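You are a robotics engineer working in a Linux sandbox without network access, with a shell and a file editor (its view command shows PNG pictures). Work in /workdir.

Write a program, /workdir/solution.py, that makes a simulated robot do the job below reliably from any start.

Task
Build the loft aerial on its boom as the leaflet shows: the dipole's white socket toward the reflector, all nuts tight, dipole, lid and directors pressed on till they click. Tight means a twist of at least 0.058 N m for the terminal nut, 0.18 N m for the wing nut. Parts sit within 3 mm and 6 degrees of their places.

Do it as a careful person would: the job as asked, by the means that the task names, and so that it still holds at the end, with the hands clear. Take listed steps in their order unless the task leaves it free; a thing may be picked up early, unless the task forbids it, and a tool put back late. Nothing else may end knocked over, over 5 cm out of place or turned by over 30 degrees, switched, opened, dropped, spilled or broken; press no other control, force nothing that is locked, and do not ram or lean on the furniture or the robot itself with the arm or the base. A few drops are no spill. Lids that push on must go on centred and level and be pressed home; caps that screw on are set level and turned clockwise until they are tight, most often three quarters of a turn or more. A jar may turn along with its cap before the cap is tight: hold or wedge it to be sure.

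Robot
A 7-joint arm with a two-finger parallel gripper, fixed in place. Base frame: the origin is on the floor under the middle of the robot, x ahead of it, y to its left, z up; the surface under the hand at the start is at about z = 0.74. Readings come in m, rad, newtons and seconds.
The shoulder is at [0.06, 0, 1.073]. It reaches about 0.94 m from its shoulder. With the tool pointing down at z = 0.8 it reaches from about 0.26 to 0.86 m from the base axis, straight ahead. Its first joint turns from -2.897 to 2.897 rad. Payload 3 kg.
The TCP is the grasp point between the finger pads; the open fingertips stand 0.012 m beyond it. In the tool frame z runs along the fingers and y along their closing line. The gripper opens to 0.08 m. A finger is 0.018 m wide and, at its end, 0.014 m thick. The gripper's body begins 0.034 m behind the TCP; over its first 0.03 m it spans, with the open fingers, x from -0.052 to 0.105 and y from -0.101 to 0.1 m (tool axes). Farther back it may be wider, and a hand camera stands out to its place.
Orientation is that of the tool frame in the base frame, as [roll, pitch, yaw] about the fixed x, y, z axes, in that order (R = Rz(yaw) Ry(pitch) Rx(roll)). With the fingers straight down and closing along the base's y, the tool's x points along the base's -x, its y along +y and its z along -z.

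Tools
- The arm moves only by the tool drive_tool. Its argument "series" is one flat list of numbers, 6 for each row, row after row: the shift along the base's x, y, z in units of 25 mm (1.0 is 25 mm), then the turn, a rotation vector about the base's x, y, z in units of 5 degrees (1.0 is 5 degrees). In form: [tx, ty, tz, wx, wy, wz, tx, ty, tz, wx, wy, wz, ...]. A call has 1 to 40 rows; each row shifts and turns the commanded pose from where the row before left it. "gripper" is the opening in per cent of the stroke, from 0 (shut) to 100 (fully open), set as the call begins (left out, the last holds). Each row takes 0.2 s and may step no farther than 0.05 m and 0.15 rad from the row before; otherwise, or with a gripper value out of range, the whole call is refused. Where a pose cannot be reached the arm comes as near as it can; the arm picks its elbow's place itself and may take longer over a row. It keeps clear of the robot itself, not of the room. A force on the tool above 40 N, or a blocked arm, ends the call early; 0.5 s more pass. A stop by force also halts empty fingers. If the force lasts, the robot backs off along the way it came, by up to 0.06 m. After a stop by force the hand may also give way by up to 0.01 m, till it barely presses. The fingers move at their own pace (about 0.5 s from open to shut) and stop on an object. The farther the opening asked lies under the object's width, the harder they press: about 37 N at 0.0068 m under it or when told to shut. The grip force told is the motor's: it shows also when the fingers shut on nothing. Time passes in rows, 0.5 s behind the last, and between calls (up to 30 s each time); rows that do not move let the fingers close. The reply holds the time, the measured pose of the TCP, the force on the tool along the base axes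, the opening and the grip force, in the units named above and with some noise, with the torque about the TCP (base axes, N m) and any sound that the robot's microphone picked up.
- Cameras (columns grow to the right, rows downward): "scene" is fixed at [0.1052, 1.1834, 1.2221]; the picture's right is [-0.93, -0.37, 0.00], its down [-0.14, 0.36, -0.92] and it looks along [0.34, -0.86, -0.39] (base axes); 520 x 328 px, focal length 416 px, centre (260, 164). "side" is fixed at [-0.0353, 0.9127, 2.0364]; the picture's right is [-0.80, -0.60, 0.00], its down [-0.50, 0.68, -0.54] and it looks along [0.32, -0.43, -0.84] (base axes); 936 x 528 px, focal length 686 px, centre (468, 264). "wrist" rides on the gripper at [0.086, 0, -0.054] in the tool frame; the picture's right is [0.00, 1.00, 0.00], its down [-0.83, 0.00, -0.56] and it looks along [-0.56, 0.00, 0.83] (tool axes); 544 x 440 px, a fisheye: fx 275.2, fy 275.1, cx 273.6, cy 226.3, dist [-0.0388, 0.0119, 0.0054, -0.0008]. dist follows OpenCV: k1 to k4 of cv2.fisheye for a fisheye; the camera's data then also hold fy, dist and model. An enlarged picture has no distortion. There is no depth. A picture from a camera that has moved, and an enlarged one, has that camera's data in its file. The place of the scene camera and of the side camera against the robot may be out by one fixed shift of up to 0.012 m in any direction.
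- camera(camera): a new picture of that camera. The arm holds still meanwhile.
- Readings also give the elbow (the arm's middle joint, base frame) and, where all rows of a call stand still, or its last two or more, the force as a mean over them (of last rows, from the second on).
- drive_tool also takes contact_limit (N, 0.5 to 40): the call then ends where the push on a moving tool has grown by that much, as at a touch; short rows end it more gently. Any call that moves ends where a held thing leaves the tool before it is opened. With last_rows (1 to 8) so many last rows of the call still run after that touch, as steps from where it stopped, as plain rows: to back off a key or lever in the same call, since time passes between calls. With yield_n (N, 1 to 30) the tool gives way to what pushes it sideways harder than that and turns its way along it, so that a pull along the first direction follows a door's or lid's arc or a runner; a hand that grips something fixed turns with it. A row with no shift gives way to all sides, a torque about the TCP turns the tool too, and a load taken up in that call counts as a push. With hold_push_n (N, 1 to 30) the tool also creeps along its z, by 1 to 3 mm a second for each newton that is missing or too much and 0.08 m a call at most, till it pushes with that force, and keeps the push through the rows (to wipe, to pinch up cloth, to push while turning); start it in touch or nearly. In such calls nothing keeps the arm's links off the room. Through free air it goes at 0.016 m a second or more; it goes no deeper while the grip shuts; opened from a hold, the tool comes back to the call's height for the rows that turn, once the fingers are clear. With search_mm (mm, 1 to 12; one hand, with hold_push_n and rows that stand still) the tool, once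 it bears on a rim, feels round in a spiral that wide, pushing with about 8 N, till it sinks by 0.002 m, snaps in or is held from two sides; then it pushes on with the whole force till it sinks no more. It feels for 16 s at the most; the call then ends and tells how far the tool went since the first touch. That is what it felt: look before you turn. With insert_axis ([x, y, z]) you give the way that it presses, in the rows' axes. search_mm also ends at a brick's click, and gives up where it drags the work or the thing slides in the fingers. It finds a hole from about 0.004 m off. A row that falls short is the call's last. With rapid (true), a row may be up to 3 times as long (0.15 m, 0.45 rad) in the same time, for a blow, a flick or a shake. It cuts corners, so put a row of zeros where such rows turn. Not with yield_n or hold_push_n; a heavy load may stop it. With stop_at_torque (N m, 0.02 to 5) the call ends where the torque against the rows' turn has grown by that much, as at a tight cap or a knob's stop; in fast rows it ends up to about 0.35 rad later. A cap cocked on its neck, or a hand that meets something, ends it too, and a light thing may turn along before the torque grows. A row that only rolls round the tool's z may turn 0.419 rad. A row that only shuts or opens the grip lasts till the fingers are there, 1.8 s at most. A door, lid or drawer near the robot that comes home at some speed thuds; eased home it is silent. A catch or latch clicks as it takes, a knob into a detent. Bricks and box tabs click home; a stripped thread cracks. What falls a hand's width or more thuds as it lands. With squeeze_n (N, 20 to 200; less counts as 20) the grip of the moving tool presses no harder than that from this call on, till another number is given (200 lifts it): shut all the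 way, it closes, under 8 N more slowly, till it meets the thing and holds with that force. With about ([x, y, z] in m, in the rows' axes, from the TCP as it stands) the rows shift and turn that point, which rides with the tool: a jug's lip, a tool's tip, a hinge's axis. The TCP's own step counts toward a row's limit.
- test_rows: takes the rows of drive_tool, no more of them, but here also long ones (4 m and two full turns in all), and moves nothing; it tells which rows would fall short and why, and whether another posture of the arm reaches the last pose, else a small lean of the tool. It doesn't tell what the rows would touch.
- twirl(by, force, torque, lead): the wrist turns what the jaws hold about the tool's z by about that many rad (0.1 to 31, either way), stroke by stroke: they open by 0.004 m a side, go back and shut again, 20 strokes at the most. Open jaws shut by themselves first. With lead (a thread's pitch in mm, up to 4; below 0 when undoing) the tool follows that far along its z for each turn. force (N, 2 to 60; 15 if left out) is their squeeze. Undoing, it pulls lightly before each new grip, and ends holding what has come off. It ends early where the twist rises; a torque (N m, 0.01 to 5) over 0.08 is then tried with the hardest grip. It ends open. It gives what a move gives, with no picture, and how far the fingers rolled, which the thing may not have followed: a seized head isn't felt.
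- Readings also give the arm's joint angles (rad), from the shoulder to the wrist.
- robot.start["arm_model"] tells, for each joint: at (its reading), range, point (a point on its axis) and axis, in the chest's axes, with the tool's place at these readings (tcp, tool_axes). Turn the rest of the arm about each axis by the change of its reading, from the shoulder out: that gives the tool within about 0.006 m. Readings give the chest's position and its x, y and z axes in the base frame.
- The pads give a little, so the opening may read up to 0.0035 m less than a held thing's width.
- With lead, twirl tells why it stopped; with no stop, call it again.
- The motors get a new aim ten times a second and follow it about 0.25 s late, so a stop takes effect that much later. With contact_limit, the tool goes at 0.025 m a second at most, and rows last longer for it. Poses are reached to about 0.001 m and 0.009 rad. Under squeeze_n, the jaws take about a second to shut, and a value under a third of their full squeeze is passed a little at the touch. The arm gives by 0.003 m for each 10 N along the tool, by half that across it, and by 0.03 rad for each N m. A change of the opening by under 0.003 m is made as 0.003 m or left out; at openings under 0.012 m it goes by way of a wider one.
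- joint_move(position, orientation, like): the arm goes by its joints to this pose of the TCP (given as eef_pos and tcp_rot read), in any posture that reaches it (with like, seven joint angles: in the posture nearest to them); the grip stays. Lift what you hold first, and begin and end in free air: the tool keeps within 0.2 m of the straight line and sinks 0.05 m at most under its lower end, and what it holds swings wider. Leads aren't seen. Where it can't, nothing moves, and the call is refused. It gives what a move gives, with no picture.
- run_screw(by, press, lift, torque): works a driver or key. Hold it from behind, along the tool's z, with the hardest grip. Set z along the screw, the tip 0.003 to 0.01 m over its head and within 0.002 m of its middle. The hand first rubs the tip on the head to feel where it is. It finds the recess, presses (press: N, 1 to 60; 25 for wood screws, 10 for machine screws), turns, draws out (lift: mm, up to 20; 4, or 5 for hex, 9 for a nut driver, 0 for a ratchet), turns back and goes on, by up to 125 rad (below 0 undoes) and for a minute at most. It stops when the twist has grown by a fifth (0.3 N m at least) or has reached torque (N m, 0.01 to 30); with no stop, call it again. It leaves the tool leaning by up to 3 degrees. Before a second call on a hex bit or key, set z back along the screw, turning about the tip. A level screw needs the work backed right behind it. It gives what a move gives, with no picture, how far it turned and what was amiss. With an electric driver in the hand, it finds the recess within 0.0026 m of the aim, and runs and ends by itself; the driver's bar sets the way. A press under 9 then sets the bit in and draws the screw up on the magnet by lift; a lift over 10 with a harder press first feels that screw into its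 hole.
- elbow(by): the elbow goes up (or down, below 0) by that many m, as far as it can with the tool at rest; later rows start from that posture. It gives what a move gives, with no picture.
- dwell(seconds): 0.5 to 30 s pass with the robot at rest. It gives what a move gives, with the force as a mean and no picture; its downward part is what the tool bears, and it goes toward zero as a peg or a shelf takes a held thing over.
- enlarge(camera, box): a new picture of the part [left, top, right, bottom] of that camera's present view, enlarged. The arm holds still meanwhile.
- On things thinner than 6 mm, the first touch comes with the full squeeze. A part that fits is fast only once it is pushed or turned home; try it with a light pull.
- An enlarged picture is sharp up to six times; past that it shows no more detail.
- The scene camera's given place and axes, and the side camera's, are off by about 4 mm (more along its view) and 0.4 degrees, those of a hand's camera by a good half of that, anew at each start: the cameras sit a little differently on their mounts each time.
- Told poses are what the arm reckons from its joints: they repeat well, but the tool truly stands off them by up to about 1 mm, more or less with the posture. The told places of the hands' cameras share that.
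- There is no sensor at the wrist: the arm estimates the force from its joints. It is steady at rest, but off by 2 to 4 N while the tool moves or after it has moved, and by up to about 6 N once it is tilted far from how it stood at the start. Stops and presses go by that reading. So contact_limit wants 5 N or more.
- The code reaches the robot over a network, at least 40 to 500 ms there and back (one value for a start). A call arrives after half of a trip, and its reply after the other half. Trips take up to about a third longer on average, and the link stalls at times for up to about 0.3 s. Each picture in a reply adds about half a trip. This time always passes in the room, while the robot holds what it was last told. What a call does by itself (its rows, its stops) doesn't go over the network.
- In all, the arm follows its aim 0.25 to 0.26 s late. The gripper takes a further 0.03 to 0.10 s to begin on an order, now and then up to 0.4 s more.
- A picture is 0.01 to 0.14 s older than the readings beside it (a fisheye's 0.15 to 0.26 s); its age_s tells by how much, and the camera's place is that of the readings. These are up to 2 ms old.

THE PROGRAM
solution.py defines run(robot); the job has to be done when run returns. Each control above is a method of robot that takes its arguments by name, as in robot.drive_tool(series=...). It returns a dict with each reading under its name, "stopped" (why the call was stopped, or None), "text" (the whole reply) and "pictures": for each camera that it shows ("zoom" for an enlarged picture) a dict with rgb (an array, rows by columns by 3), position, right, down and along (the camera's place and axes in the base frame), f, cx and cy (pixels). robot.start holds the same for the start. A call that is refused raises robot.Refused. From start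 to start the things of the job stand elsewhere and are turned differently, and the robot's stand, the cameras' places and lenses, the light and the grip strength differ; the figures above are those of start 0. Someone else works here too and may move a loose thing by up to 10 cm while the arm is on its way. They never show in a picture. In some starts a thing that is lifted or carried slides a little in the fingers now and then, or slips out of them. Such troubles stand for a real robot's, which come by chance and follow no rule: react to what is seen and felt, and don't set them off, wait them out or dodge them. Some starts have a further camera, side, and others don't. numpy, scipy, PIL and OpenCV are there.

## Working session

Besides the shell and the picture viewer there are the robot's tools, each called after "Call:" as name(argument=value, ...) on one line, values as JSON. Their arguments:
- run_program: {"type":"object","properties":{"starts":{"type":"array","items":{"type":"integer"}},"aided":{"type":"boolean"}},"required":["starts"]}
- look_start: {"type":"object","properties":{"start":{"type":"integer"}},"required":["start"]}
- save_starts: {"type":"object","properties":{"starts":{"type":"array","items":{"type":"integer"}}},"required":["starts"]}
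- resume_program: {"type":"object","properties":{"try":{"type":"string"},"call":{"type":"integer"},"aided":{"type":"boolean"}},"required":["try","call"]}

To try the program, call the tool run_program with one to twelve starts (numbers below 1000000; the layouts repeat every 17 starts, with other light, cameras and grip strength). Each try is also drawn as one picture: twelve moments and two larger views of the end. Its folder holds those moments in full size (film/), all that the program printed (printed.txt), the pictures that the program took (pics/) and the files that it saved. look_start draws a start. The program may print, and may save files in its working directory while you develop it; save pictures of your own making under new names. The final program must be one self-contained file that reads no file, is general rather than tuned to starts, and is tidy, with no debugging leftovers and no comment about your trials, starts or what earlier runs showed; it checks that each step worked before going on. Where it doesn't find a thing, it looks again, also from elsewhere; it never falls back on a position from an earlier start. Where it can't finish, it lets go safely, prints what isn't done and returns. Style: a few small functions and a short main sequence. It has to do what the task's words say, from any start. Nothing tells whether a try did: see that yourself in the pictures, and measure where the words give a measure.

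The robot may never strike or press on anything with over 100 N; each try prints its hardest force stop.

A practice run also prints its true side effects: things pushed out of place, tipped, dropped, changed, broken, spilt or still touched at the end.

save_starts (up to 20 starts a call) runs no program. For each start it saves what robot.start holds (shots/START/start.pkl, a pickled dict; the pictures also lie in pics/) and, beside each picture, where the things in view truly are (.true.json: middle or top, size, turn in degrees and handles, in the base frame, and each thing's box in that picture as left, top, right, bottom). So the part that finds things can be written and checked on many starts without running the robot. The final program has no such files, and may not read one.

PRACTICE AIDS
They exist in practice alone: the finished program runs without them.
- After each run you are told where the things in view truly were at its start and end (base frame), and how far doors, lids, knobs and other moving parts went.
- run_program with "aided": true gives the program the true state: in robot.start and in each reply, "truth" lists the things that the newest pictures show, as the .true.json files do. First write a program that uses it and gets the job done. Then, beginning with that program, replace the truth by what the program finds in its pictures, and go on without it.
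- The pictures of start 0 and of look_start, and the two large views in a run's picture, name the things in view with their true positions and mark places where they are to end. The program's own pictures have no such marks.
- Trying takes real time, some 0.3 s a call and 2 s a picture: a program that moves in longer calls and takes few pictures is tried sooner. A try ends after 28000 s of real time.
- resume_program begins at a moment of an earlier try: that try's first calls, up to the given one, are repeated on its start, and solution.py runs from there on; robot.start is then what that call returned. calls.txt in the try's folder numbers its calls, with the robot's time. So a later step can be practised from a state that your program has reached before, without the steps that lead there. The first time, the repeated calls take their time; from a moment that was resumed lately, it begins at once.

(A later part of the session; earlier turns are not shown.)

```bash
cd /workdir && cat src/e_bench.py src/f_find.py
```

```text
# ---------------------------------------------------------------- keeping clear of things

WALL_X, WALL_Y, TABLE_FRONT, EDGE_ROOM = 0.845, 0.50, -0.22, 0.12
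TRAVEL_HEIGHTS = np.array((0.05, 0.08, 0.13, 0.18, 0.24, 0.31, 0.38, 0.46))


class Part:
    """A part's pose is None while it is not known, and its grasp is None unless it is in the hand.
    It may have tumbled into any of its rests, or lean on something; a glimpse needs a closer look."""

    def __init__(self, kind):
        self.kind, self.shape, self.pose, self.grasp, self.mounted = kind, kind.shape, None, None, False
        self.failures, self.source, self.last_spot, self.vain_searches = [], None, None, 0
        self.tumbled = self.leans = self.glimpsed = False

    middle = property(lambda self: apply(self.pose, self.kind.middle))

    def lose(self, spot):
        self.pose, self.grasp, self.mounted, self.last_spot = None, None, False, spot

    def setbacks(self, tool):
        """The cost of trying again near poses of the tool that have failed: too high after two failures."""
        count = sum(distance < 0.008 and angle < 12 for distance, angle in (gap(tool, T) for T in self.failures))
        return (0.0, 2.0, np.inf)[min(count, 2)]


class Bench:
    """What is known to stand where, in the base frame. Part n is meant for step n."""

    def __init__(self, boom):
        self.boom, self.leaflet, self.parts = boom, None, [Part(kind) for kind, _ in STEPS]
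        self.in_work = None

    @property
    def table(self):
        """The boom's frame, let down onto the table."""
        return self.boom @ shift(z=-BOOM_HEIGHT)

    def seat(self, part):
        return self.boom @ STEPS[self.parts.index(part)][1]

    def loose(self):
        return [part for part in self.parts if part.pose is not None and not part.mounted]

    def missing(self):
        return [part for part in self.parts if part.pose is None]

    def fixtures(self):
        return [(BOOM, self.boom), (NEXT_TABLE, self.table)] + [(LEAFLET, self.leaflet)] * (self.leaflet is not None)

    def things(self, without=None):
        return self.fixtures() + [(part.shape, part.pose) for part in self.parts if part is not without and part.pose is not None]

    def room(self, without=None):
        return Room(self.table, self.things(without), 0.1 if self.missing() else 0.016)

    def room_ahead(self, part):
        """The room as it will be when the part's step comes."""
        earlier = self.parts[:self.parts.index(part)]
        later = [(other.shape, other.pose) for other in self.parts[len(earlier) + 1:] if other.pose is not None]
        return Room(self.table, self.fixtures() + later + [(other.shape, self.seat(other)) for other in earlier])


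class Room:
    """Tells how much room the hand, its load and the forearm have among some things."""

    def __init__(self, table, things, headroom=0.016):
        self.table, self.to_table, self.headroom = table, inv(table), headroom
        self.cloud = np.vstack([apply(pose, shape.cloud) for shape, pose in things]).astype(np.float32)
        self.tree = cKDTree(self.cloud)

    def over_table(self, shape, T):
        return apply(self.to_table @ T, shape.corners)[:, 2].min()

    def set_down(self, shape, T):
        return shift(z=-self.over_table(shape, T)) @ T

    def around(self, shape, T, most=0.02):
        to_walls = ((WALL_X, WALL_Y) - apply(self.to_table @ T, shape.corners)[:, :2]).min()
        return min(to_walls, shape.clearance((self.cloud - np.float32(T[:3, 3])) @ np.float32(T[:3, :3]), most))

    def forearm_clear(self, kinematics, postures, margin=0.016):
        """For each posture, whether the balls that stand for the arm's links keep clear."""
        tools, axes, joints = kinematics.forward(postures)
        wrist, along, across = joints[:, 5], axes[:, 4], axes[:, 5]
        spots = np.stack([tools[:, :3] @ (0, 0, -0.19, 1), tools[:, :3] @ (0, 0, -0.255, 1), wrist, wrist + 0.075 * across,
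                          wrist + 0.055 * across - 0.11 * along, wrist - 0.22 * along, joints[:, 3]], 1)
        x, y, z = apply(self.to_table, spots).transpose(2, 0, 1)
        return (np.minimum.reduce([WALL_X - x, WALL_Y - y, z, self.tree.query(spots)[0]]) > 0.064 + margin).all(1)

    def passable(self, bodies, poses, margin):
        """Whether the bodies, each a shape with its pose in the tool, keep a margin at all the tool's poses."""
        return all(self.around(shape, T @ held, margin) >= margin for T in poses for shape, held in bodies)


def route(arm, room, goal, posture, bodies):
    """The poses along the lowest clear way from above the hand to above a goal, and the posture there."""
    kinematics, heights = arm.kinematics, room.table[2, 3] + TRAVEL_HEIGHTS
    for margin in (0.016, 0.009, 0.002):
        for first, last in zip(kinematics.lifts(arm.aim, arm.joints, heights), kinematics.lifts(goal, posture, heights)):
            postures = np.linspace(first, last, 2 + int(np.abs((last - first) * (3, 3, 2, 2, 1, 1, 1)).max() / 0.1))
            middle = list(kinematics.forward(postures)[0])
            lowest = min(room.over_table(shape, T @ held) for T in middle for shape, held in bodies)
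            slants = [T for low, high in ((arm.aim, middle[0]), (goal, middle[-1]))
                      if np.linalg.norm((high - low)[:2, 3]) > 0.01 for T in between(low, high, 0.012)]
            if (lowest > room.headroom and room.forearm_clear(kinematics, postures, margin).all()
                    and room.passable(bodies, middle, margin) and room.passable(bodies, slants, 0.002)):
                if margin < 0.016: log('   narrow', margin, middle[-1][2, 3])
                return middle, last
    raise NoWay("there is no clear way for the hand")


def travel(arm, room, goal, posture, load=()):
    """Takes the hand to a pose in free air."""
    middle, end = route(arm, room, goal, posture, [(hand_shape(round(arm.opening / MM)), np.eye(4)), *load])
    if arm.move(*thinned([arm.aim] + middle + [goal])[1:-1]):
        with contextlib.suppress(Trouble):
            for posture in np.linspace(arm.joints, end, 1 + int(np.abs(arm.joints - end).max() / 0.3 + 0.2))[1:]:
                arm.swing(middle[-1], posture)
        if not arm.reading["stopped"] and arm.move(goal):
            return
    reason = (arm.reading["stopped"] or "out of reach").split(";")[0]
    raise (Bump if "force" in reason else Trouble)(f"a move fell short ({reason})")


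def thinned(poses):
    """Leaves out the poses that lie close to the one before."""
    kept = poses[:2]
    for T, following in zip(poses[2:-2], poses[3:-1]):
        distance, angle = gap(kept[-1], following)
        if distance > 0.045 or angle > 8:
            kept.append(T)
    return kept + poses[-2:]


def viewpoint(arm, room, target, distance, side, blockers):
    """A reachable, clear pose from which the camera sees the target, as nearly from that side as
    may be, with its posture."""
    lens = arm.mount @ turn(X, 10) @ shift(z=distance)
    poses = np.array([T @ shift(*-lens[:3, 3]) for yaw in range(0, 360, 20) for lean in (-55, -45, -34, -24, -10, 10)
                      for T in [pointing_down(target, yaw, lean)]])
    postures, reached = arm.kinematics.postures(poses)
    eyes = (poses @ arm.mount)[:, :3, 3]
    off_side = np.arccos(np.clip((eyes - target) @ side / distance / np.linalg.norm(side), -1, 1))
    cost = 3 * off_side + 0.3 * np.abs(postures - arm.joints).sum(1) + arm.kinematics.strain(postures)
    for shape, T in blockers:
        if np.linalg.norm(apply(T, shape.corners) - target, axis=1).min() < 0.3:
            cost += [3 * shape.hides(apply(inv(T), [target]), apply(inv(T), eye), 0.012)[0] for eye in eyes]
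    reached &= room.forearm_clear(arm.kinematics, postures)
    for i in np.flatnonzero(reached)[np.argsort(cost[reached])]:
        if room.passable([(hand_shape(80), np.eye(4))], [poses[i], shift(z=0.05) @ poses[i]], 0.02):
            return poses[i], postures[i]
    raise NoWay("the camera cannot get a sight of the place")


# ---------------------------------------------------------------- finding things

def spot_boom(view, height):
    """The best place in a wide view for a bright bar of the boom's length: (score, pose)."""
    grey = np.log(view.smooth.min(2) + 10)
    cells = np.arange(-0.6, 0.6, 0.003)
    along = np.r_[[-0.5] * 10, [1.0] * 171, [-0.5] * 10].astype(np.float32) / 171
    best = (0.0, None)
    for yaw in np.arange(0, 180, 1.0):
        frame = shift(*view.camera[:2, 3], height) @ turn(Z, yaw)
        level = view.top_view(grey, frame, cells)
        sides = np.maximum(np.roll(level, 6, 0), np.roll(level, -6, 0))
        ridge = np.clip((level - sides) / 0.5, 0, 1) * (np.minimum(np.roll(level, 8, 0), np.roll(level, -8, 0)) > 0)
        score = cv2.sepFilter2D(ridge, -1, along, np.ones(3, np.float32) / 3, borderType=cv2.BORDER_CONSTANT)
        row, column = np.unravel_index(score.argmax(), score.shape)
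        if score[row, column] > best[0]:
            best = score[row, column], frame @ shift(cells[column], cells[row])
    return best


def find_boom(arm):
    """Looks over the table from high up, first where the fixed camera is aimed. The stud's end of
    the boom is the one on the robot's left."""
    scene = camera_pose(arm.robot.start["pictures"]["scene"])
    aimed_at = scene[:3, 3] + scene[:3, 2] * (TABLE_Z - scene[2, 3]) / scene[2, 2]
    for offset in (15, 40, -5, 65, 25, 5):
        bearing = heading(aimed_at) + offset
        goal = pointing_down(apply(turn(Z, bearing), (0.6, 0, 1.22)), bearing, -15)
        arm.swing(goal, arm.kinematics.postures(goal[None])[0][0])
        view = arm.picture((70, 30, 474, 300))
        score, middle = spot_boom(view, TABLE_Z + BOOM_HEIGHT)
        if score > 0.85:
            boom = middle @ turn(Z, 180 * (np.cross(middle[:3, 3], middle[:3, 0])[2] > 0)) @ shift(-0.198)
            values, _ = fit(lambda at: [(view, BOOM, on_table(boom, at), view.fingers())], (0.01, 0.01, 1e-5, 0.02), (8, 4, 2, 1))
            return on_table(boom, values)
    raise Trouble("the boom was not found")


def on_table(T, values):
    """The pose shifted along the base's axes and turned about the upright through it."""
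    return shift(*(T[:3, 3] + values[:3])) @ turn(Z, np.degrees(values[3])) @ shift(*-T[:3, 3]) @ T


def calibrate(arm, bench):
    """Finds the boom's pose and the camera's true place on the hand, from pictures of the fingers
    and of the boom with the hand rolled three ways."""
    views = []
    for x, rolls in ((0.05, (1.2, -0.9, -3.0)), (0.35, (-3.0, -0.9, 1.2))):
        spot = apply(bench.boom, (x, -0.02, 0.22))
        posture = arm.kinematics.postures(pointing_down(spot, heading(spot))[None])[0][0]
        for posture[6] in rolls:
            arm.swing(arm.kinematics.forward(posture[None])[0][0], posture)
            views.append(arm.look(apply(bench.boom, [(x - 0.11, 0, 0), (x + 0.11, 0, 0)]), 0.02))
    fingers = [arm.look(apply(arm.tool, (0, 0.047 * s, 0)), 0.02) for s in SIDES]

    def scene(values):
        for view in views + fingers:
            view.camera = view.told @ nudge(values[4:])
        boom = on_table(bench.boom, values)
        return ([(view, BOOM, boom, view.fingers()) for view in views]
                + [(view, FINGER, T, []) for view in fingers for _, T in view.fingers()])

    spread = (0.01, 0.01, 0.00015, 0.02) + (0.004,) * 3 + (0.005,) * 3
    values, _ = fit(lambda values: scene(values)[:len(views)], spread, (5, 3, 1.5, 0.7))
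    values, share = fit(scene, spread, (1.5, 0.7, 0.3, 0.15, 0.1), values)
    bench.boom, arm.correction = on_table(bench.boom, values), nudge(values[4:])
    arm.table_colour = np.median([view.middle_colour for view in views], axis=0)
    return share


class Sighting:
    """A place where a kind of part explains a picture's colours: over an area (m2) in all, and so
    well (up to 1) for the share of it that is in sight. Its edges are the share that was found, and
    its weight is what all that speaks for it."""

    def __init__(self, kind, pose, area, quality, in_sight):
        self.kind, self.pose, self.area, self.quality, self.in_sight = kind, pose, area, quality, in_sight
        self.edges, self.weight, self.leans = 0.0, 0.0, False

    sure = property(lambda self: self.in_sight > 0.5 and self.edges > 0.5 and self.quality + self.edges > 1.15)


def stencil(kind, T, eye, frame, cells):
    """The part as the eye sees it against the frame's plane, in three layers: the faces of its own
    colour, its tubes, and a rim round it where its colour should not be. A standing screen mirrors the table."""
    labels, eye, T = np.zeros((len(cells),) * 2, np.uint8), apply(inv(frame), eye), inv(frame) @ T
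    looks = {**LOOKS_LIKE, "mirror": "mirror" if upright(T) else "light"}
    solids = [(apply(T, solid), looks.get(c, c)) for solid, c in zip(kind.shape.solids, kind.shape.colours)]
    for points, colour in sorted(solids, key=lambda solid: solid[0][:, 2].max() - (solid[1] == "mirror")):
        cast = eye[:2] + (points[:, :2] - eye[:2]) * eye[2] / np.maximum(eye[2] - points[:, 2:], 0.01)
        fill(labels, (cast - cells[0]) / (cells[1] - cells[0]), {kind.colour: 1, "tube": 2}.get(colour, 3))
    rim = cv2.dilate(labels, np.ones((7, 7))).astype(bool) & (labels == 0)
    return np.dstack([labels == 1, labels == 2, rim]).astype(np.float32)


def search(view, open_sight, table, kind, rest, spot, reach):
    """The best sighting, within a reach of a spot, of a kind of part in one of its rests, and the best
    one with it facing the other way."""
    cell = np.clip(kind.radius / 45, 0.5 * MM, 5 * MM)
    own, grey = view.colour(kind.colour), view.colour("light")
    evidence = np.dstack([2 * own - 1, 1.3 * grey - 0.3, -own, np.ones_like(own)]) * open_sight[..., None]
    frame = shift(*spot[:2], table[2, 3] + 0.01)
    slant = np.linalg.norm((view.eye - spot)[:2]) / (view.eye - spot)[2]
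    size = int((kind.radius + slant * (kind.shape.high - kind.shape.low)[2]) / cell) + 4
    slack = int(reach / cell) + 1
    laid = view.top_view(evidence, frame, cell * np.arange(-size - slack, size + slack + 1))
    colours, sight = np.ascontiguousarray(laid[..., :3]), laid[..., 3]

    def attempt(yaw):
        T = shift(*spot[:2], table[2, 3]) @ turn(Z, yaw) @ rest
        layers = stencil(kind, T, view.eye, frame, cell * np.arange(-size, size + 1))
        scores = cv2.matchTemplate(colours, layers, cv2.TM_CCORR)
        row, column = np.unravel_index(scores.argmax(), scores.shape)
        body = layers[..., 0] + 0.6 * layers[..., 1]
        seen = (body * sight[row:row + len(body), column:column + len(body)]).sum()
        return Sighting(kind, shift(cell * (column - slack), cell * (row - slack)) @ T, scores.max() * cell ** 2,
                        scores.max() / (seen + 1), seen / (body.sum() + 1))

    def polished(yaws):
        return max((attempt(yaw + step) for yaw in yaws[:3] for step in (0, -5, -2.5, 2.5, 5)), key=lambda found: found.area)

    span = 360 // (len(kind.twins) if abs(rest[2, 2]) > 0.99 else 1)
    ranked = sorted(range(0, span, 10), key=lambda yaw: -attempt(yaw).area)
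    opposite = [yaw for yaw in ranked if span == 360 and abs(wrap(yaw - ranked[0])) > 90]
    return [polished(yaws) for yaws in ([yaw for yaw in ranked if yaw not in opposite], opposite) if yaws]


def about_middle(kind, T, values):
    """The pose shifted and turned about the part's middle, along and about the base's axes."""
    middle = apply(T, kind.middle)
    return shift(*middle) @ nudge(values) @ shift(*-middle) @ T


def upright(T):
    return bool(T[2, 2] > 0.94)


def refine(view, kind, T, blockers, reach=3.0, rise=0.05):
    """Fits a part that rests on the table to the view's edges, within a reach along the table and a
    rise across it (mm)."""
    def pose(values):
        return about_middle(kind, T, np.r_[values[:3], 0, 0, values[3]])

    values, share = fit(lambda at: [(view, kind.shape, pose(at), view.hand() + blockers)],
                        (reach * MM, reach * MM, rise * MM, 0.1), np.geomspace(reach / 2, 0.35, 4))
    return pose(values * (1, 1, 0, 1)), share


def refine_leaning(view, room, kind, T, blockers):
    """Fits a part that leans on something, starting from a resting pose tipped each way."""
    along = T[:3, 1] if abs(T[2, 1]) < 0.5 else T[:3, 0]

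    def fitted(roll, pitch):
        tip = np.r_[0, 0, 0, np.radians(roll * along + pitch * np.cross(along, Z))]
        start = room.set_down(kind.shape, about_middle(kind, T, tip))
        values, share = fit(lambda at: [(view, kind.shape, about_middle(kind, start, at), view.hand() + blockers)],
                            (4 * MM, 4 * MM, 2 * MM, 0.2, 0.2, 0.2), (3, 1.5, 0.7, 0.35))
        return about_middle(kind, start, values), share

    return max(itertools.starmap(fitted, itertools.product((0, -30, 30), (0, -12, 12))), key=lambda found: found[1])


def identify(view, bench, others, kinds, tumbled, spot, reach):
    """The likeliest sighting near a spot of one of the kinds, in a usual rest unless it has tumbled."""
    open_sight, room = view.uncovered(others + view.hand()), Room(bench.table, others)
    sightings = [sighting for kind in kinds for rest in kind.rests[:None if kind in tumbled else kind.usual]
                 for sighting in search(view, open_sight, bench.table, kind, rest, spot, reach + 0.4 * kind.radius)]
    most = max(sighting.area * (sighting.in_sight > 0.5) for sighting in sightings)
    likely = [sighting for sighting in sightings if sighting.area > 0.7 * most and sighting.quality > 0.25]
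    for sighting in likely:
        sighting.pose, sighting.edges = refine(view, sighting.kind, sighting.pose, others, max(3.0, 40 * sighting.kind.radius))
    flat = max([sighting.edges for sighting in likely], default=0.0)
    for sighting in likely:
        kind = sighting.kind
        if flat < 0.7 and kind in tumbled and kind.radius > 0.03:
            pose, share = refine_leaning(view, room, kind, sighting.pose, others)
            off_rest = min(np.linalg.norm(pose[2, :3] - rest[2, :3]) for rest in kind.rests)
            if share > max(0.68, flat + 0.12) and off_rest > 0.06:
                sighting.pose, sighting.edges, sighting.leans = pose, share, True
        sighting.weight = sighting.area * (sighting.edges - 0.5) * len(outline(view, kind.shape, sighting.pose, others))
    log('   hyp', [(s.kind.name[:3] + '~' * s.leans, round(np.degrees(np.arccos(np.clip(s.pose[2, 2], -1, 1)))), round(57 * s.pose[2, 0]), round(float(s.area * 1e4), 1), round(float(s.quality), 2), round(s.edges, 2), round(float(s.weight * 1e2), 1)) for s in sightings if s.edges])
    return max(sightings, key=lambda sighting: (sighting.sure, sighting.weight))


def spot_leaflet(view, bench):
    """The leaflet's pose as a wide view shows it, or None."""
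    spot, open_sight = apply(bench.table, (0.2, 0.29, 0)), view.uncovered(bench.things() + view.hand())
    for reach in (0.14, 0.06, 0.03, 0.02):
        found = search(view, open_sight, bench.table, SHEET, SHEET.rests[0], spot, reach)[0]
        spot = apply(found.pose, SHEET.middle) * (1, 1, 0) + spot * Z
    pose, share = refine(view, SHEET, found.pose, bench.things(), 10.0)
    log('leaflet', found.quality, found.in_sight, share, check(SHEET, pose))
    return pose if found.quality > 0.6 and found.in_sight > 0.6 and share > 0.6 else None


def on_bench(bench, kind, points):
    """Whether the middle of such a part may be at the points. The large ones may reach over to
    the next table, which holds other things."""
    x, y, _ = apply(inv(bench.table), points).T
    return (x > (-0.5 if kind.radius > 0.1 else -0.35)) & (x < WALL_X - 0.01) & (y > TABLE_FRONT) & (y < WALL_Y - 0.01)


def patches(view, bench, kind):
    """The middles of the unexplained patches of a kind's colour, the largest first."""
    cell, frame = 0.002, bench.table @ shift(0.2, 0.0, 0.01)
    cells = np.arange(-0.7, 0.7, cell)
    laid = view.top_view(view.colour(kind.colour) * view.uncovered(bench.things() + view.hand()), frame, cells)
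    _, _, stats, middles = cv2.connectedComponentsWithStats(np.uint8(cv2.GaussianBlur(laid, (0, 0), 1.0) > 0.5))
    areas = stats[1:, cv2.CC_STAT_AREA] * cell ** 2
    spots = apply(frame, np.c_[middles[1:] * cell + cells[0], np.zeros(len(areas))])
    likely = (areas > 0.0035 * kind.radius) & on_bench(bench, kind, spots)
    return spots[likely][np.argsort(-areas[likely])]


def in_view(view, part, blockers):
    """The share of a part that a view should show."""
    points = apply(part.pose, part.shape.cloud)
    shown = view.shows(view.project(points))
    for shape, T in view.hand() + blockers:
        shown[shown] = ~shape.hides(apply(inv(T), points[shown]), apply(inv(T), view.eye))
    return shown.mean()


def notice(view, bench):
    """Forgets the loose parts that the view shows to be gone, and finds in it those that are missing."""
    for part in bench.loose():
        others = bench.things(part)
        if in_view(view, part, others) > 0.7:
            pose, share = refine(view, part.kind, part.pose, others)
            if share <= 0.5: log('FORGET', part.kind.name, share, check(part.kind, part.pose))
            part.pose = pose
            if share <= 0.5:
                part.lose(part.middle)
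    for kinds in LOOK_ALIKES:
        tried = []
        while len(tried) < 10 and (missing := {part.kind: part for part in bench.missing() if part.kind in kinds}):
            spots = [spot for spot in patches(view, bench, kinds[-1]) if all(np.linalg.norm(spot - t) > 0.01 for t in tried)]
            if not spots:
                break
            tried.append(spots[0])
            tumbled = {part.kind for part in bench.missing() if part.tumbled}
            found = identify(view, bench, bench.things(), kinds, tumbled, spots[0], 0.008)
            log('   try', found.kind.name, found.sure, found.quality, found.in_sight, found.edges, apply(inv(bench.table), spots[0])[:2])
            if found.sure and found.kind in missing and on_bench(bench, found.kind, apply(found.pose, found.kind.middle)):
                part = missing[found.kind]
                part.pose, part.leans, part.glimpsed = found.pose, found.leans, found.in_sight < 0.8
                log('found', found.kind.name, found.quality, found.in_sight, found.edges, check(found.kind, found.pose))
```

```bash
cd /workdir && cat src/g_plan.py
```

```text
# ---------------------------------------------------------------- choosing grasps and places

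STANDOFF, TIP_GAP, MARGINS = 0.035, 1.2 * MM, (7 * MM, 2.5 * MM)
FREE_X, FREE_Y = (-0.285, 0.76), (-0.195, 0.26)
ELBOW_ROOM = Shape([("air", post(0, 0, (0, 1), 140))], 2.0)
CARRY_LEANS, TURN_LEANS = (0, -18, 16, -30, 32, -40, -50), (-52, -48, -25, 0, 30, 34)
RIGHTS_ITSELF_FROM = {BOARD: (55, 68), WING_NUT: (24, 35.5)}


class Station:
    """A pose of the tool at the work with the arm's posture, and the ways from there into free air
    for the hand with its load and for the empty hand."""

    def __init__(self, tool, posture, laden, empty):
        self.tool, self.posture, self.laden, self.empty = tool, posture, laden, empty

    def follow(self, values):
        """Shifts and turns the station along with its part."""
        change = on_table(self.tool, values) @ inv(self.tool)
        self.tool, self.laden, self.empty = change @ self.tool, change @ self.laden, change @ self.empty


class Grasp:
    """The tool's pose in a part's frame, and the opening to come and go with. A grasp may meet its
    hold askew by a twist; the part then turns as the fingers close, in a rough grasp any way."""

    def __init__(self, hold, tool, cost, margin, twist=0):
        self.hold, self.tool, self.cost, self.margin, self.twist = hold, tool, cost, margin, twist
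        self.opening = min(0.08, hold.span(twist) + 0.004 + 1.2 * margin)
        self.hand, self.rough = hand_shape(round(self.opening / MM)), bool(twist > 10)

    def fits(self, part, closing_hand):
        points = apply(inv(self.tool), part.shape.cloud)
        return self.hand.clearance(points, 2 * MM) > MM and closing_hand.clearance(points, MM) > 0


def grasps_at(room, part, pose, leans, margin, holds=None, askew=False):
    """The ways of putting the hand to the part's holds that clear the table and the part itself:
    square to them, or askew: in directions taken from the boom's, and to holds that are not level."""
    grasps = []
    for hold, side in itertools.product(holds or part.kind.holds, SIDES):
        across = side * pose[:3, :3] @ hold.axis
        twists = wrap(heading(room.table[:3, 0]) - heading(across) + np.arange(0, 360, 15)) if askew else [0]
        slope = np.degrees(np.arcsin(min(1.0, abs(across[2]))))
        for twist, lean in itertools.product(twists, leans):
            skew = np.hypot(twist, slope * askew)
            if slope > (24 if askew and part.leans else 8.6) or skew > 48 or hold.span(skew) > 0.074:
                continue
            hand = hand_shape(round(hold.span(skew) / MM) + 2)
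            tool = pointing_down(apply(pose, hold.point), heading(across) - 90 + twist, lean)
            rise = max(0.0, TIP_GAP - room.over_table(hand, tool))
            off_middle = np.linalg.norm((hold.point - part.kind.middle)[:2])
            cost = abs(lean) / 40 + skew / 10 + off_middle / 0.04 + rise / 0.01
            grasp = Grasp(hold, inv(pose) @ shift(z=rise) @ tool, cost, margin, skew)
            if rise <= hold.slack and grasp.fits(part, hand):
                grasps.append(grasp)
    return grasps


def way_out(room, tool, hand, margin, sideways=False, load=None, beside=None):
    """The shortest clear way between a pose at the work and one with open air above, or None. A
    part, given as its shape with its pose, may go along as a load or stay beside the hand."""
    checks = [(room, [(hand, np.eye(4))], margin)]
    if beside:
        checks.append((Room(room.table, [beside]), [(hand, np.eye(4))], 0.0))
    if not all(among.passable(bodies, [tool], least) for among, bodies, least in checks):
        return None
    if load:
        checks.append((room, [(load[0], inv(tool) @ load[1])], np.clip(room.around(*load) - MM, -2 * MM, 0.5 * MM)))
    bearings = np.r_[heading(tool[:3, 1]) + (90, 270), heading(room.table[:3, 0]) + np.arange(0, 360, 45)]
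    steps = [np.zeros(3), -0.025 * tool[:3, 2]][::1 if load else -1]
    steps += [length * turn(Z, angle)[:3, 0] for length in (0.03, 0.06, 0.1, 0.15) * sideways for angle in bearings]
    lift = 3 * MM * Z * bool(load)
    for step in steps:
        way = [shift(*offset) @ tool for offset in (lift, step + lift, step + (STANDOFF - step[2]) * Z)]
        poses = between(way[0], way[1], 0.005) + between(way[1], way[2], 0.005) + between(way[2], shift(z=0.13) @ way[2], 0.012)
        if all(among.passable(bodies, poses[::-1], least) for among, bodies, least in checks):
            return way
    return None


def reachable(kinematics, room, tools, costs=0.0):
    """Index and posture for those of the tool's poses that the arm can take, the easiest first."""
    if len(tools):
        postures, reached = kinematics.postures(np.array(tools))
        reached &= room.forearm_clear(kinematics, postures)
        costs = np.where(reached, kinematics.strain(postures) + costs, np.inf)
        yield from ((i, postures[i]) for i in np.argsort(costs) if costs[i] < np.inf)


def pickups(kinematics, room, part, pose, grasps, sideways=True):
    """Those of the grasps that can be made and left with the part, best first, each with its station."""
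    tools = [pose @ grasp.tool for grasp in grasps]
    costs = [grasp.cost + part.setbacks(tool) for grasp, tool in zip(grasps, tools)]
    for i, posture in reachable(kinematics, room, tools, costs):
        grasp, tool = grasps[i], tools[i]
        empty = way_out(room, tool, grasp.hand, grasp.margin, sideways, beside=(part.shape, pose))
        if laden := empty and way_out(room, tool, grasp.hand, grasp.margin, sideways, load=(part.shape, pose)):
            yield grasp, Station(tool, posture, laden, empty)


def plan_mount(kinematics, bench, room, part, pose, margin):
    """A firm grasp for an upright part with its station at the table, and its pose on the seat with
    the arm's posture there; or None."""
    firm = [hold for hold in part.kind.holds if hold.firm]
    for grasp, source in pickups(kinematics, room, part, pose, grasps_at(room, part, pose, [0], margin, firm) * upright(pose)):
        seats = bench.seat(part) @ part.kind.twins
        for i, posture in sorted(reachable(kinematics, room, seats @ grasp.tool), key=lambda found: abs(found[1][6] + 1.3)):
            if way_out(room, seats[i] @ grasp.tool, hand_shape(round(grasp.hold.width / MM) + 3), 0.3 * MM):
                return grasp, source, seats[i], posture
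    return None


def turns_to(room, part, pose, rest, margin):
    """Grasps by which a part can be turned so nearly into another of its rests that it falls into
    it, each with its pose as it is set down and as it then settles."""
    found, up = {}, pose[:3, :3] @ rest[2, :3]
    tilts = np.array((4, 8, 12) + RIGHTS_ITSELF_FROM.get(part.kind, ()) * upright(rest))
    for grasp in grasps_at(room, part, pose, TURN_LEANS, margin):
        axis = (pose @ grasp.tool)[:3, 1]
        angle = np.degrees(np.arctan2(np.cross(up, Z) @ axis, up[2]))
        for tilt in np.sign(angle) * tilts if abs(axis @ up) < 0.3 else ():
            tipped = room.set_down(part.shape, about_middle(part.kind, pose, np.r_[0, 0, 0, axis * np.radians(angle - tilt)]))
            pivot = min(apply(tipped, part.shape.corners), key=lambda corner: corner[2])
            settled = room.set_down(part.shape, shift(*pivot) @ turn(axis, tilt) @ shift(*-pivot) @ tipped)
            tool = tipped @ grasp.tool
            fingertips = apply(room.to_table @ tool, box((-0.009, 0.009), (0,), (0.012,)))[:, 2].min()
            rise = max(0.0, TIP_GAP - fingertips)
            new = Grasp(grasp.hold, inv(tipped) @ shift(z=rise) @ tool, grasp.cost + abs(tilt) / 8 + tool[2, 2], margin)
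            lowest = min(room.over_table(new.hand, T @ new.tool) for T in (pose, tipped))
            falls_free = new.hand.clearance(apply(inv(tipped @ new.tool) @ settled, part.shape.cloud), MM) > 0.5 * MM
            if tool[2, 2] < -0.5 and rise <= new.hold.slack and lowest > 0.8 * TIP_GAP and new.fits(part, new.hand) and falls_free:
                found[new] = tipped, settled
                break
    return found


def places(rooms, part, pose, near, slop):
    """Moves of a pose to free places on the table, by a shift and a turn about the upright, each
    with its cost. Roomy places away from tall things and the table's edge, and near to a point, come
    first. The part may land off its place by a slop."""
    cell, table, middle = 0.005, rooms[0].table, apply(pose, part.kind.middle)
    local = apply(inv(table), np.vstack([room.cloud for room in rooms]))
    xs, ys = (np.arange(low, high, cell) for low, high in (FREE_X, FREE_Y))

    def distances(points):
        free = np.uint8(np.histogram2d(*points[:, :2].T, bins=(xs, ys))[0] == 0)
        grid = cell * cv2.distanceTransform(free, cv2.DIST_L2, 3).T
        return lambda spots: cv2.remap(grid, np.float32((spots[..., :2] - (xs[0], ys[0])) / cell), None, cv2.INTER_NEAREST)

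    from_things, from_tall_things = distances(local), distances(local[(local[:, 2] > 0.045) & (local[:, 2] < 0.15)])
    spots = np.stack(np.meshgrid(xs[::4], ys[::4], [0.0]), -1).reshape(-1, 3)
    points = apply(table, spots)
    spot_costs = (np.maximum(0, 0.12 - from_tall_things(spots[None])[0]) / 0.025 + np.linalg.norm(points - near, axis=1) / 0.25
                  + np.maximum(0, np.abs(np.linalg.norm(points[:, :2], axis=1) - 0.56) - 0.15) / 0.04
                  + np.maximum(0, TABLE_FRONT + EDGE_ROOM - spots[:, 1]) / 0.015)
    footprint = (apply(pose, part.shape.cloud[::len(part.shape.cloud) // 60 + 1]) - middle) @ table[:3, :3]
    found = []
    for yaw in range(-180, 180, 20):
        gaps = from_things(spots[:, None] + apply(turn(Z, yaw), footprint)).min(1) - slop
        costs = spot_costs + np.maximum(0, 0.05 - gaps) / 0.015 + abs(yaw) / 240
        found += [(cost, yaw, *point[:2]) for cost, point in zip(costs[gaps > 0.015], points[gaps > 0.015])]
    for cost, yaw, x, y in sorted(found):
        yield cost, shift(x, y) @ turn(Z, yaw) @ shift(*-middle[:2])


def plan_place(kinematics, rooms, part, grasp, tipped, settled, near, leads_on):
    """A station for setting the held part down so that the work leads on from there, and the
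    part's pose there; or None."""
    moves, tried = places(rooms, part, settled, near, part.kind.radius * abs(np.sin(np.radians(grasp.twist)))), []
    while len(tried) < 30 and (batch := list(itertools.islice(moves, 300))):
        tools = [move @ tipped @ grasp.tool for _, move in batch]
        for i, posture in reachable(kinematics, rooms[0], tools, [cost for cost, _ in batch]):
            pose = batch[i][1] @ settled
            if any(distance < 0.045 and angle < 30 for distance, angle in (gap(pose, T) for T in tried)):
                continue
            held = part.shape, batch[i][1] @ tipped
            if laden := way_out(rooms[0], tools[i], grasp.hand, grasp.margin + 3 * MM, load=held):
                empty = way_out(rooms[0], tools[i], grasp.hand, grasp.margin, beside=held)
                if empty and leads_on(pose):
                    return Station(tools[i], posture, laden, empty), pose
                tried.append(pose)
    return None


def off_the_edge(kinematics, room, station, bodies):
    """A pose close over a station's way out, as much farther from the table's edge as is wise and clear."""
    start = station.laden[-1]
    lack = TABLE_FRONT + EDGE_ROOM - apply(room.to_table, start[:3, 3])[1]
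    for length, rise in itertools.product(np.arange(lack, 0.015, -0.02), (0.0, 0.02)):
        end = shift(*length * room.table[:3, 1] + rise * Z) @ start
        postures, reached = kinematics.solve(np.array([end, shift(z=0.1) @ end]), [station.posture] * 2, 12)
        way = between(start, end, 0.008) + between(end, shift(z=0.13) @ end, 0.012)
        if reached.all() and room.forearm_clear(kinematics, postures).all() and room.passable(bodies, way, MARGINS[0]):
            return end
    return start


def plan_shift(kinematics, rooms, part, turns, leads_on):
    """A grasp with its stations for taking the part to a place from which the work leads on, and
    the part's pose there; or None. Turns maps each grasp to two poses, as turns_to does."""
    for grasp, source in itertools.islice(pickups(kinematics, rooms[0], part, part.pose, list(turns)), 4):
        if found := plan_place(kinematics, rooms, part, grasp, *turns[grasp], source.laden[-1][:3, 3], leads_on):
            return grasp, source, *found
    return None


def on_wing_tips(table, T):
    """The pose that a lying wing nut takes when its wings are pressed down."""
    rest = WING_NUT.rests[-1]
    return shift(*apply(T, WING_NUT.middle)[:2], table[2, 3]) @ turn(Z, heading(T[:3, 2]) - heading(rest[:3, 2])) @ rest


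def plan_levelling(kinematics, room, part):
    """A station with the fingertips just over the wings of a wing nut that has rolled on to one wing; or None."""
    if part.kind is WING_NUT and abs(part.pose[2, 0]) > 0.15:
        spot = np.r_[apply(part.pose, (0, 0, 0.0235))[:2], room.table[2, 3] + 0.018]
        tools = [pointing_down(spot, heading(part.pose[:3, 2]) + yaw) for yaw in (0, 180)]
        for i, posture in reachable(kinematics, room, tools, [part.setbacks(tool) for tool in tools]):
            if way := way_out(room, shift(z=0.01) @ tools[i], hand_shape(17), MARGINS[1], sideways=True):
                if room.passable([(hand_shape(17), np.eye(4))], [tools[i]], MARGINS[1]):
                    return Station(tools[i], posture, way, way)
    return None


def plan_preparation(kinematics, bench, part, away_from=None):
    """The next move toward the part's standing upright where it can be taken for mounting."""
    room, ahead, pose, roomy = bench.room(part), bench.room_ahead(part), part.pose, MARGINS[0] + 2 * MM
    rooms = [room, ahead] + ([Room(room.table, [(ELBOW_ROOM, shift(*away_from.middle))])] if away_from else [])

    def better_rests(T):
        return [rest for rest in part.kind.rests[:1 if part.kind is WING_NUT else None] if rest[2, 2] > T[2, 2] + 0.02]

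    def leads_on(T):
        if part.leans:
            return True
        if upright(T):
            return plan_mount(kinematics, bench, ahead, part, T, roomy)
        T = on_wing_tips(bench.table, T) if part.kind is WING_NUT else T
        return any(any(pickups(kinematics, ahead, part, T, list(turns_to(ahead, part, T, rest, roomy)), False))
                   for rest in better_rests(T))

    def options():
        for rest, margin in itertools.product([] if part.leans else better_rests(pose), MARGINS):
            yield turns_to(room, part, pose, rest, margin)
        for askew, margin in itertools.product((False, True), MARGINS):
            yield dict.fromkeys(grasps_at(room, part, pose, CARRY_LEANS, margin, askew=askew), (pose, pose))

    return next(filter(None, (plan_shift(kinematics, rooms, part, turns, leads_on) for turns in options())), None)


def plan_progress(kinematics, bench, part):
    """The part with the plan of its preparation or, if it is hemmed in, a neighbour with a plan for moving it away."""
    gaps = {other: cKDTree(apply(other.pose, other.shape.cloud)).query(part.middle)[0] for other in bench.loose()}
    for other in sorted(gaps, key=lambda other: (other is not part, gaps[other])):
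        if gaps[other] < ELBOW_ROOM.high[0] and (plan := plan_preparation(kinematics, bench, other, None if other is part else part)):
            return other, plan
    return part, None


def stays_in_reach(kinematics, bench, part):
    """Whether the part can still be lifted straight up when its step comes: by an upright hand, if
    it has to be turned anyway."""
    ahead, leans = bench.room_ahead(part), CARRY_LEANS if upright(part.pose) else [0]
    return any(pickups(kinematics, ahead, part, part.pose, grasps_at(ahead, part, part.pose, leans, MARGINS[0]), False))
```

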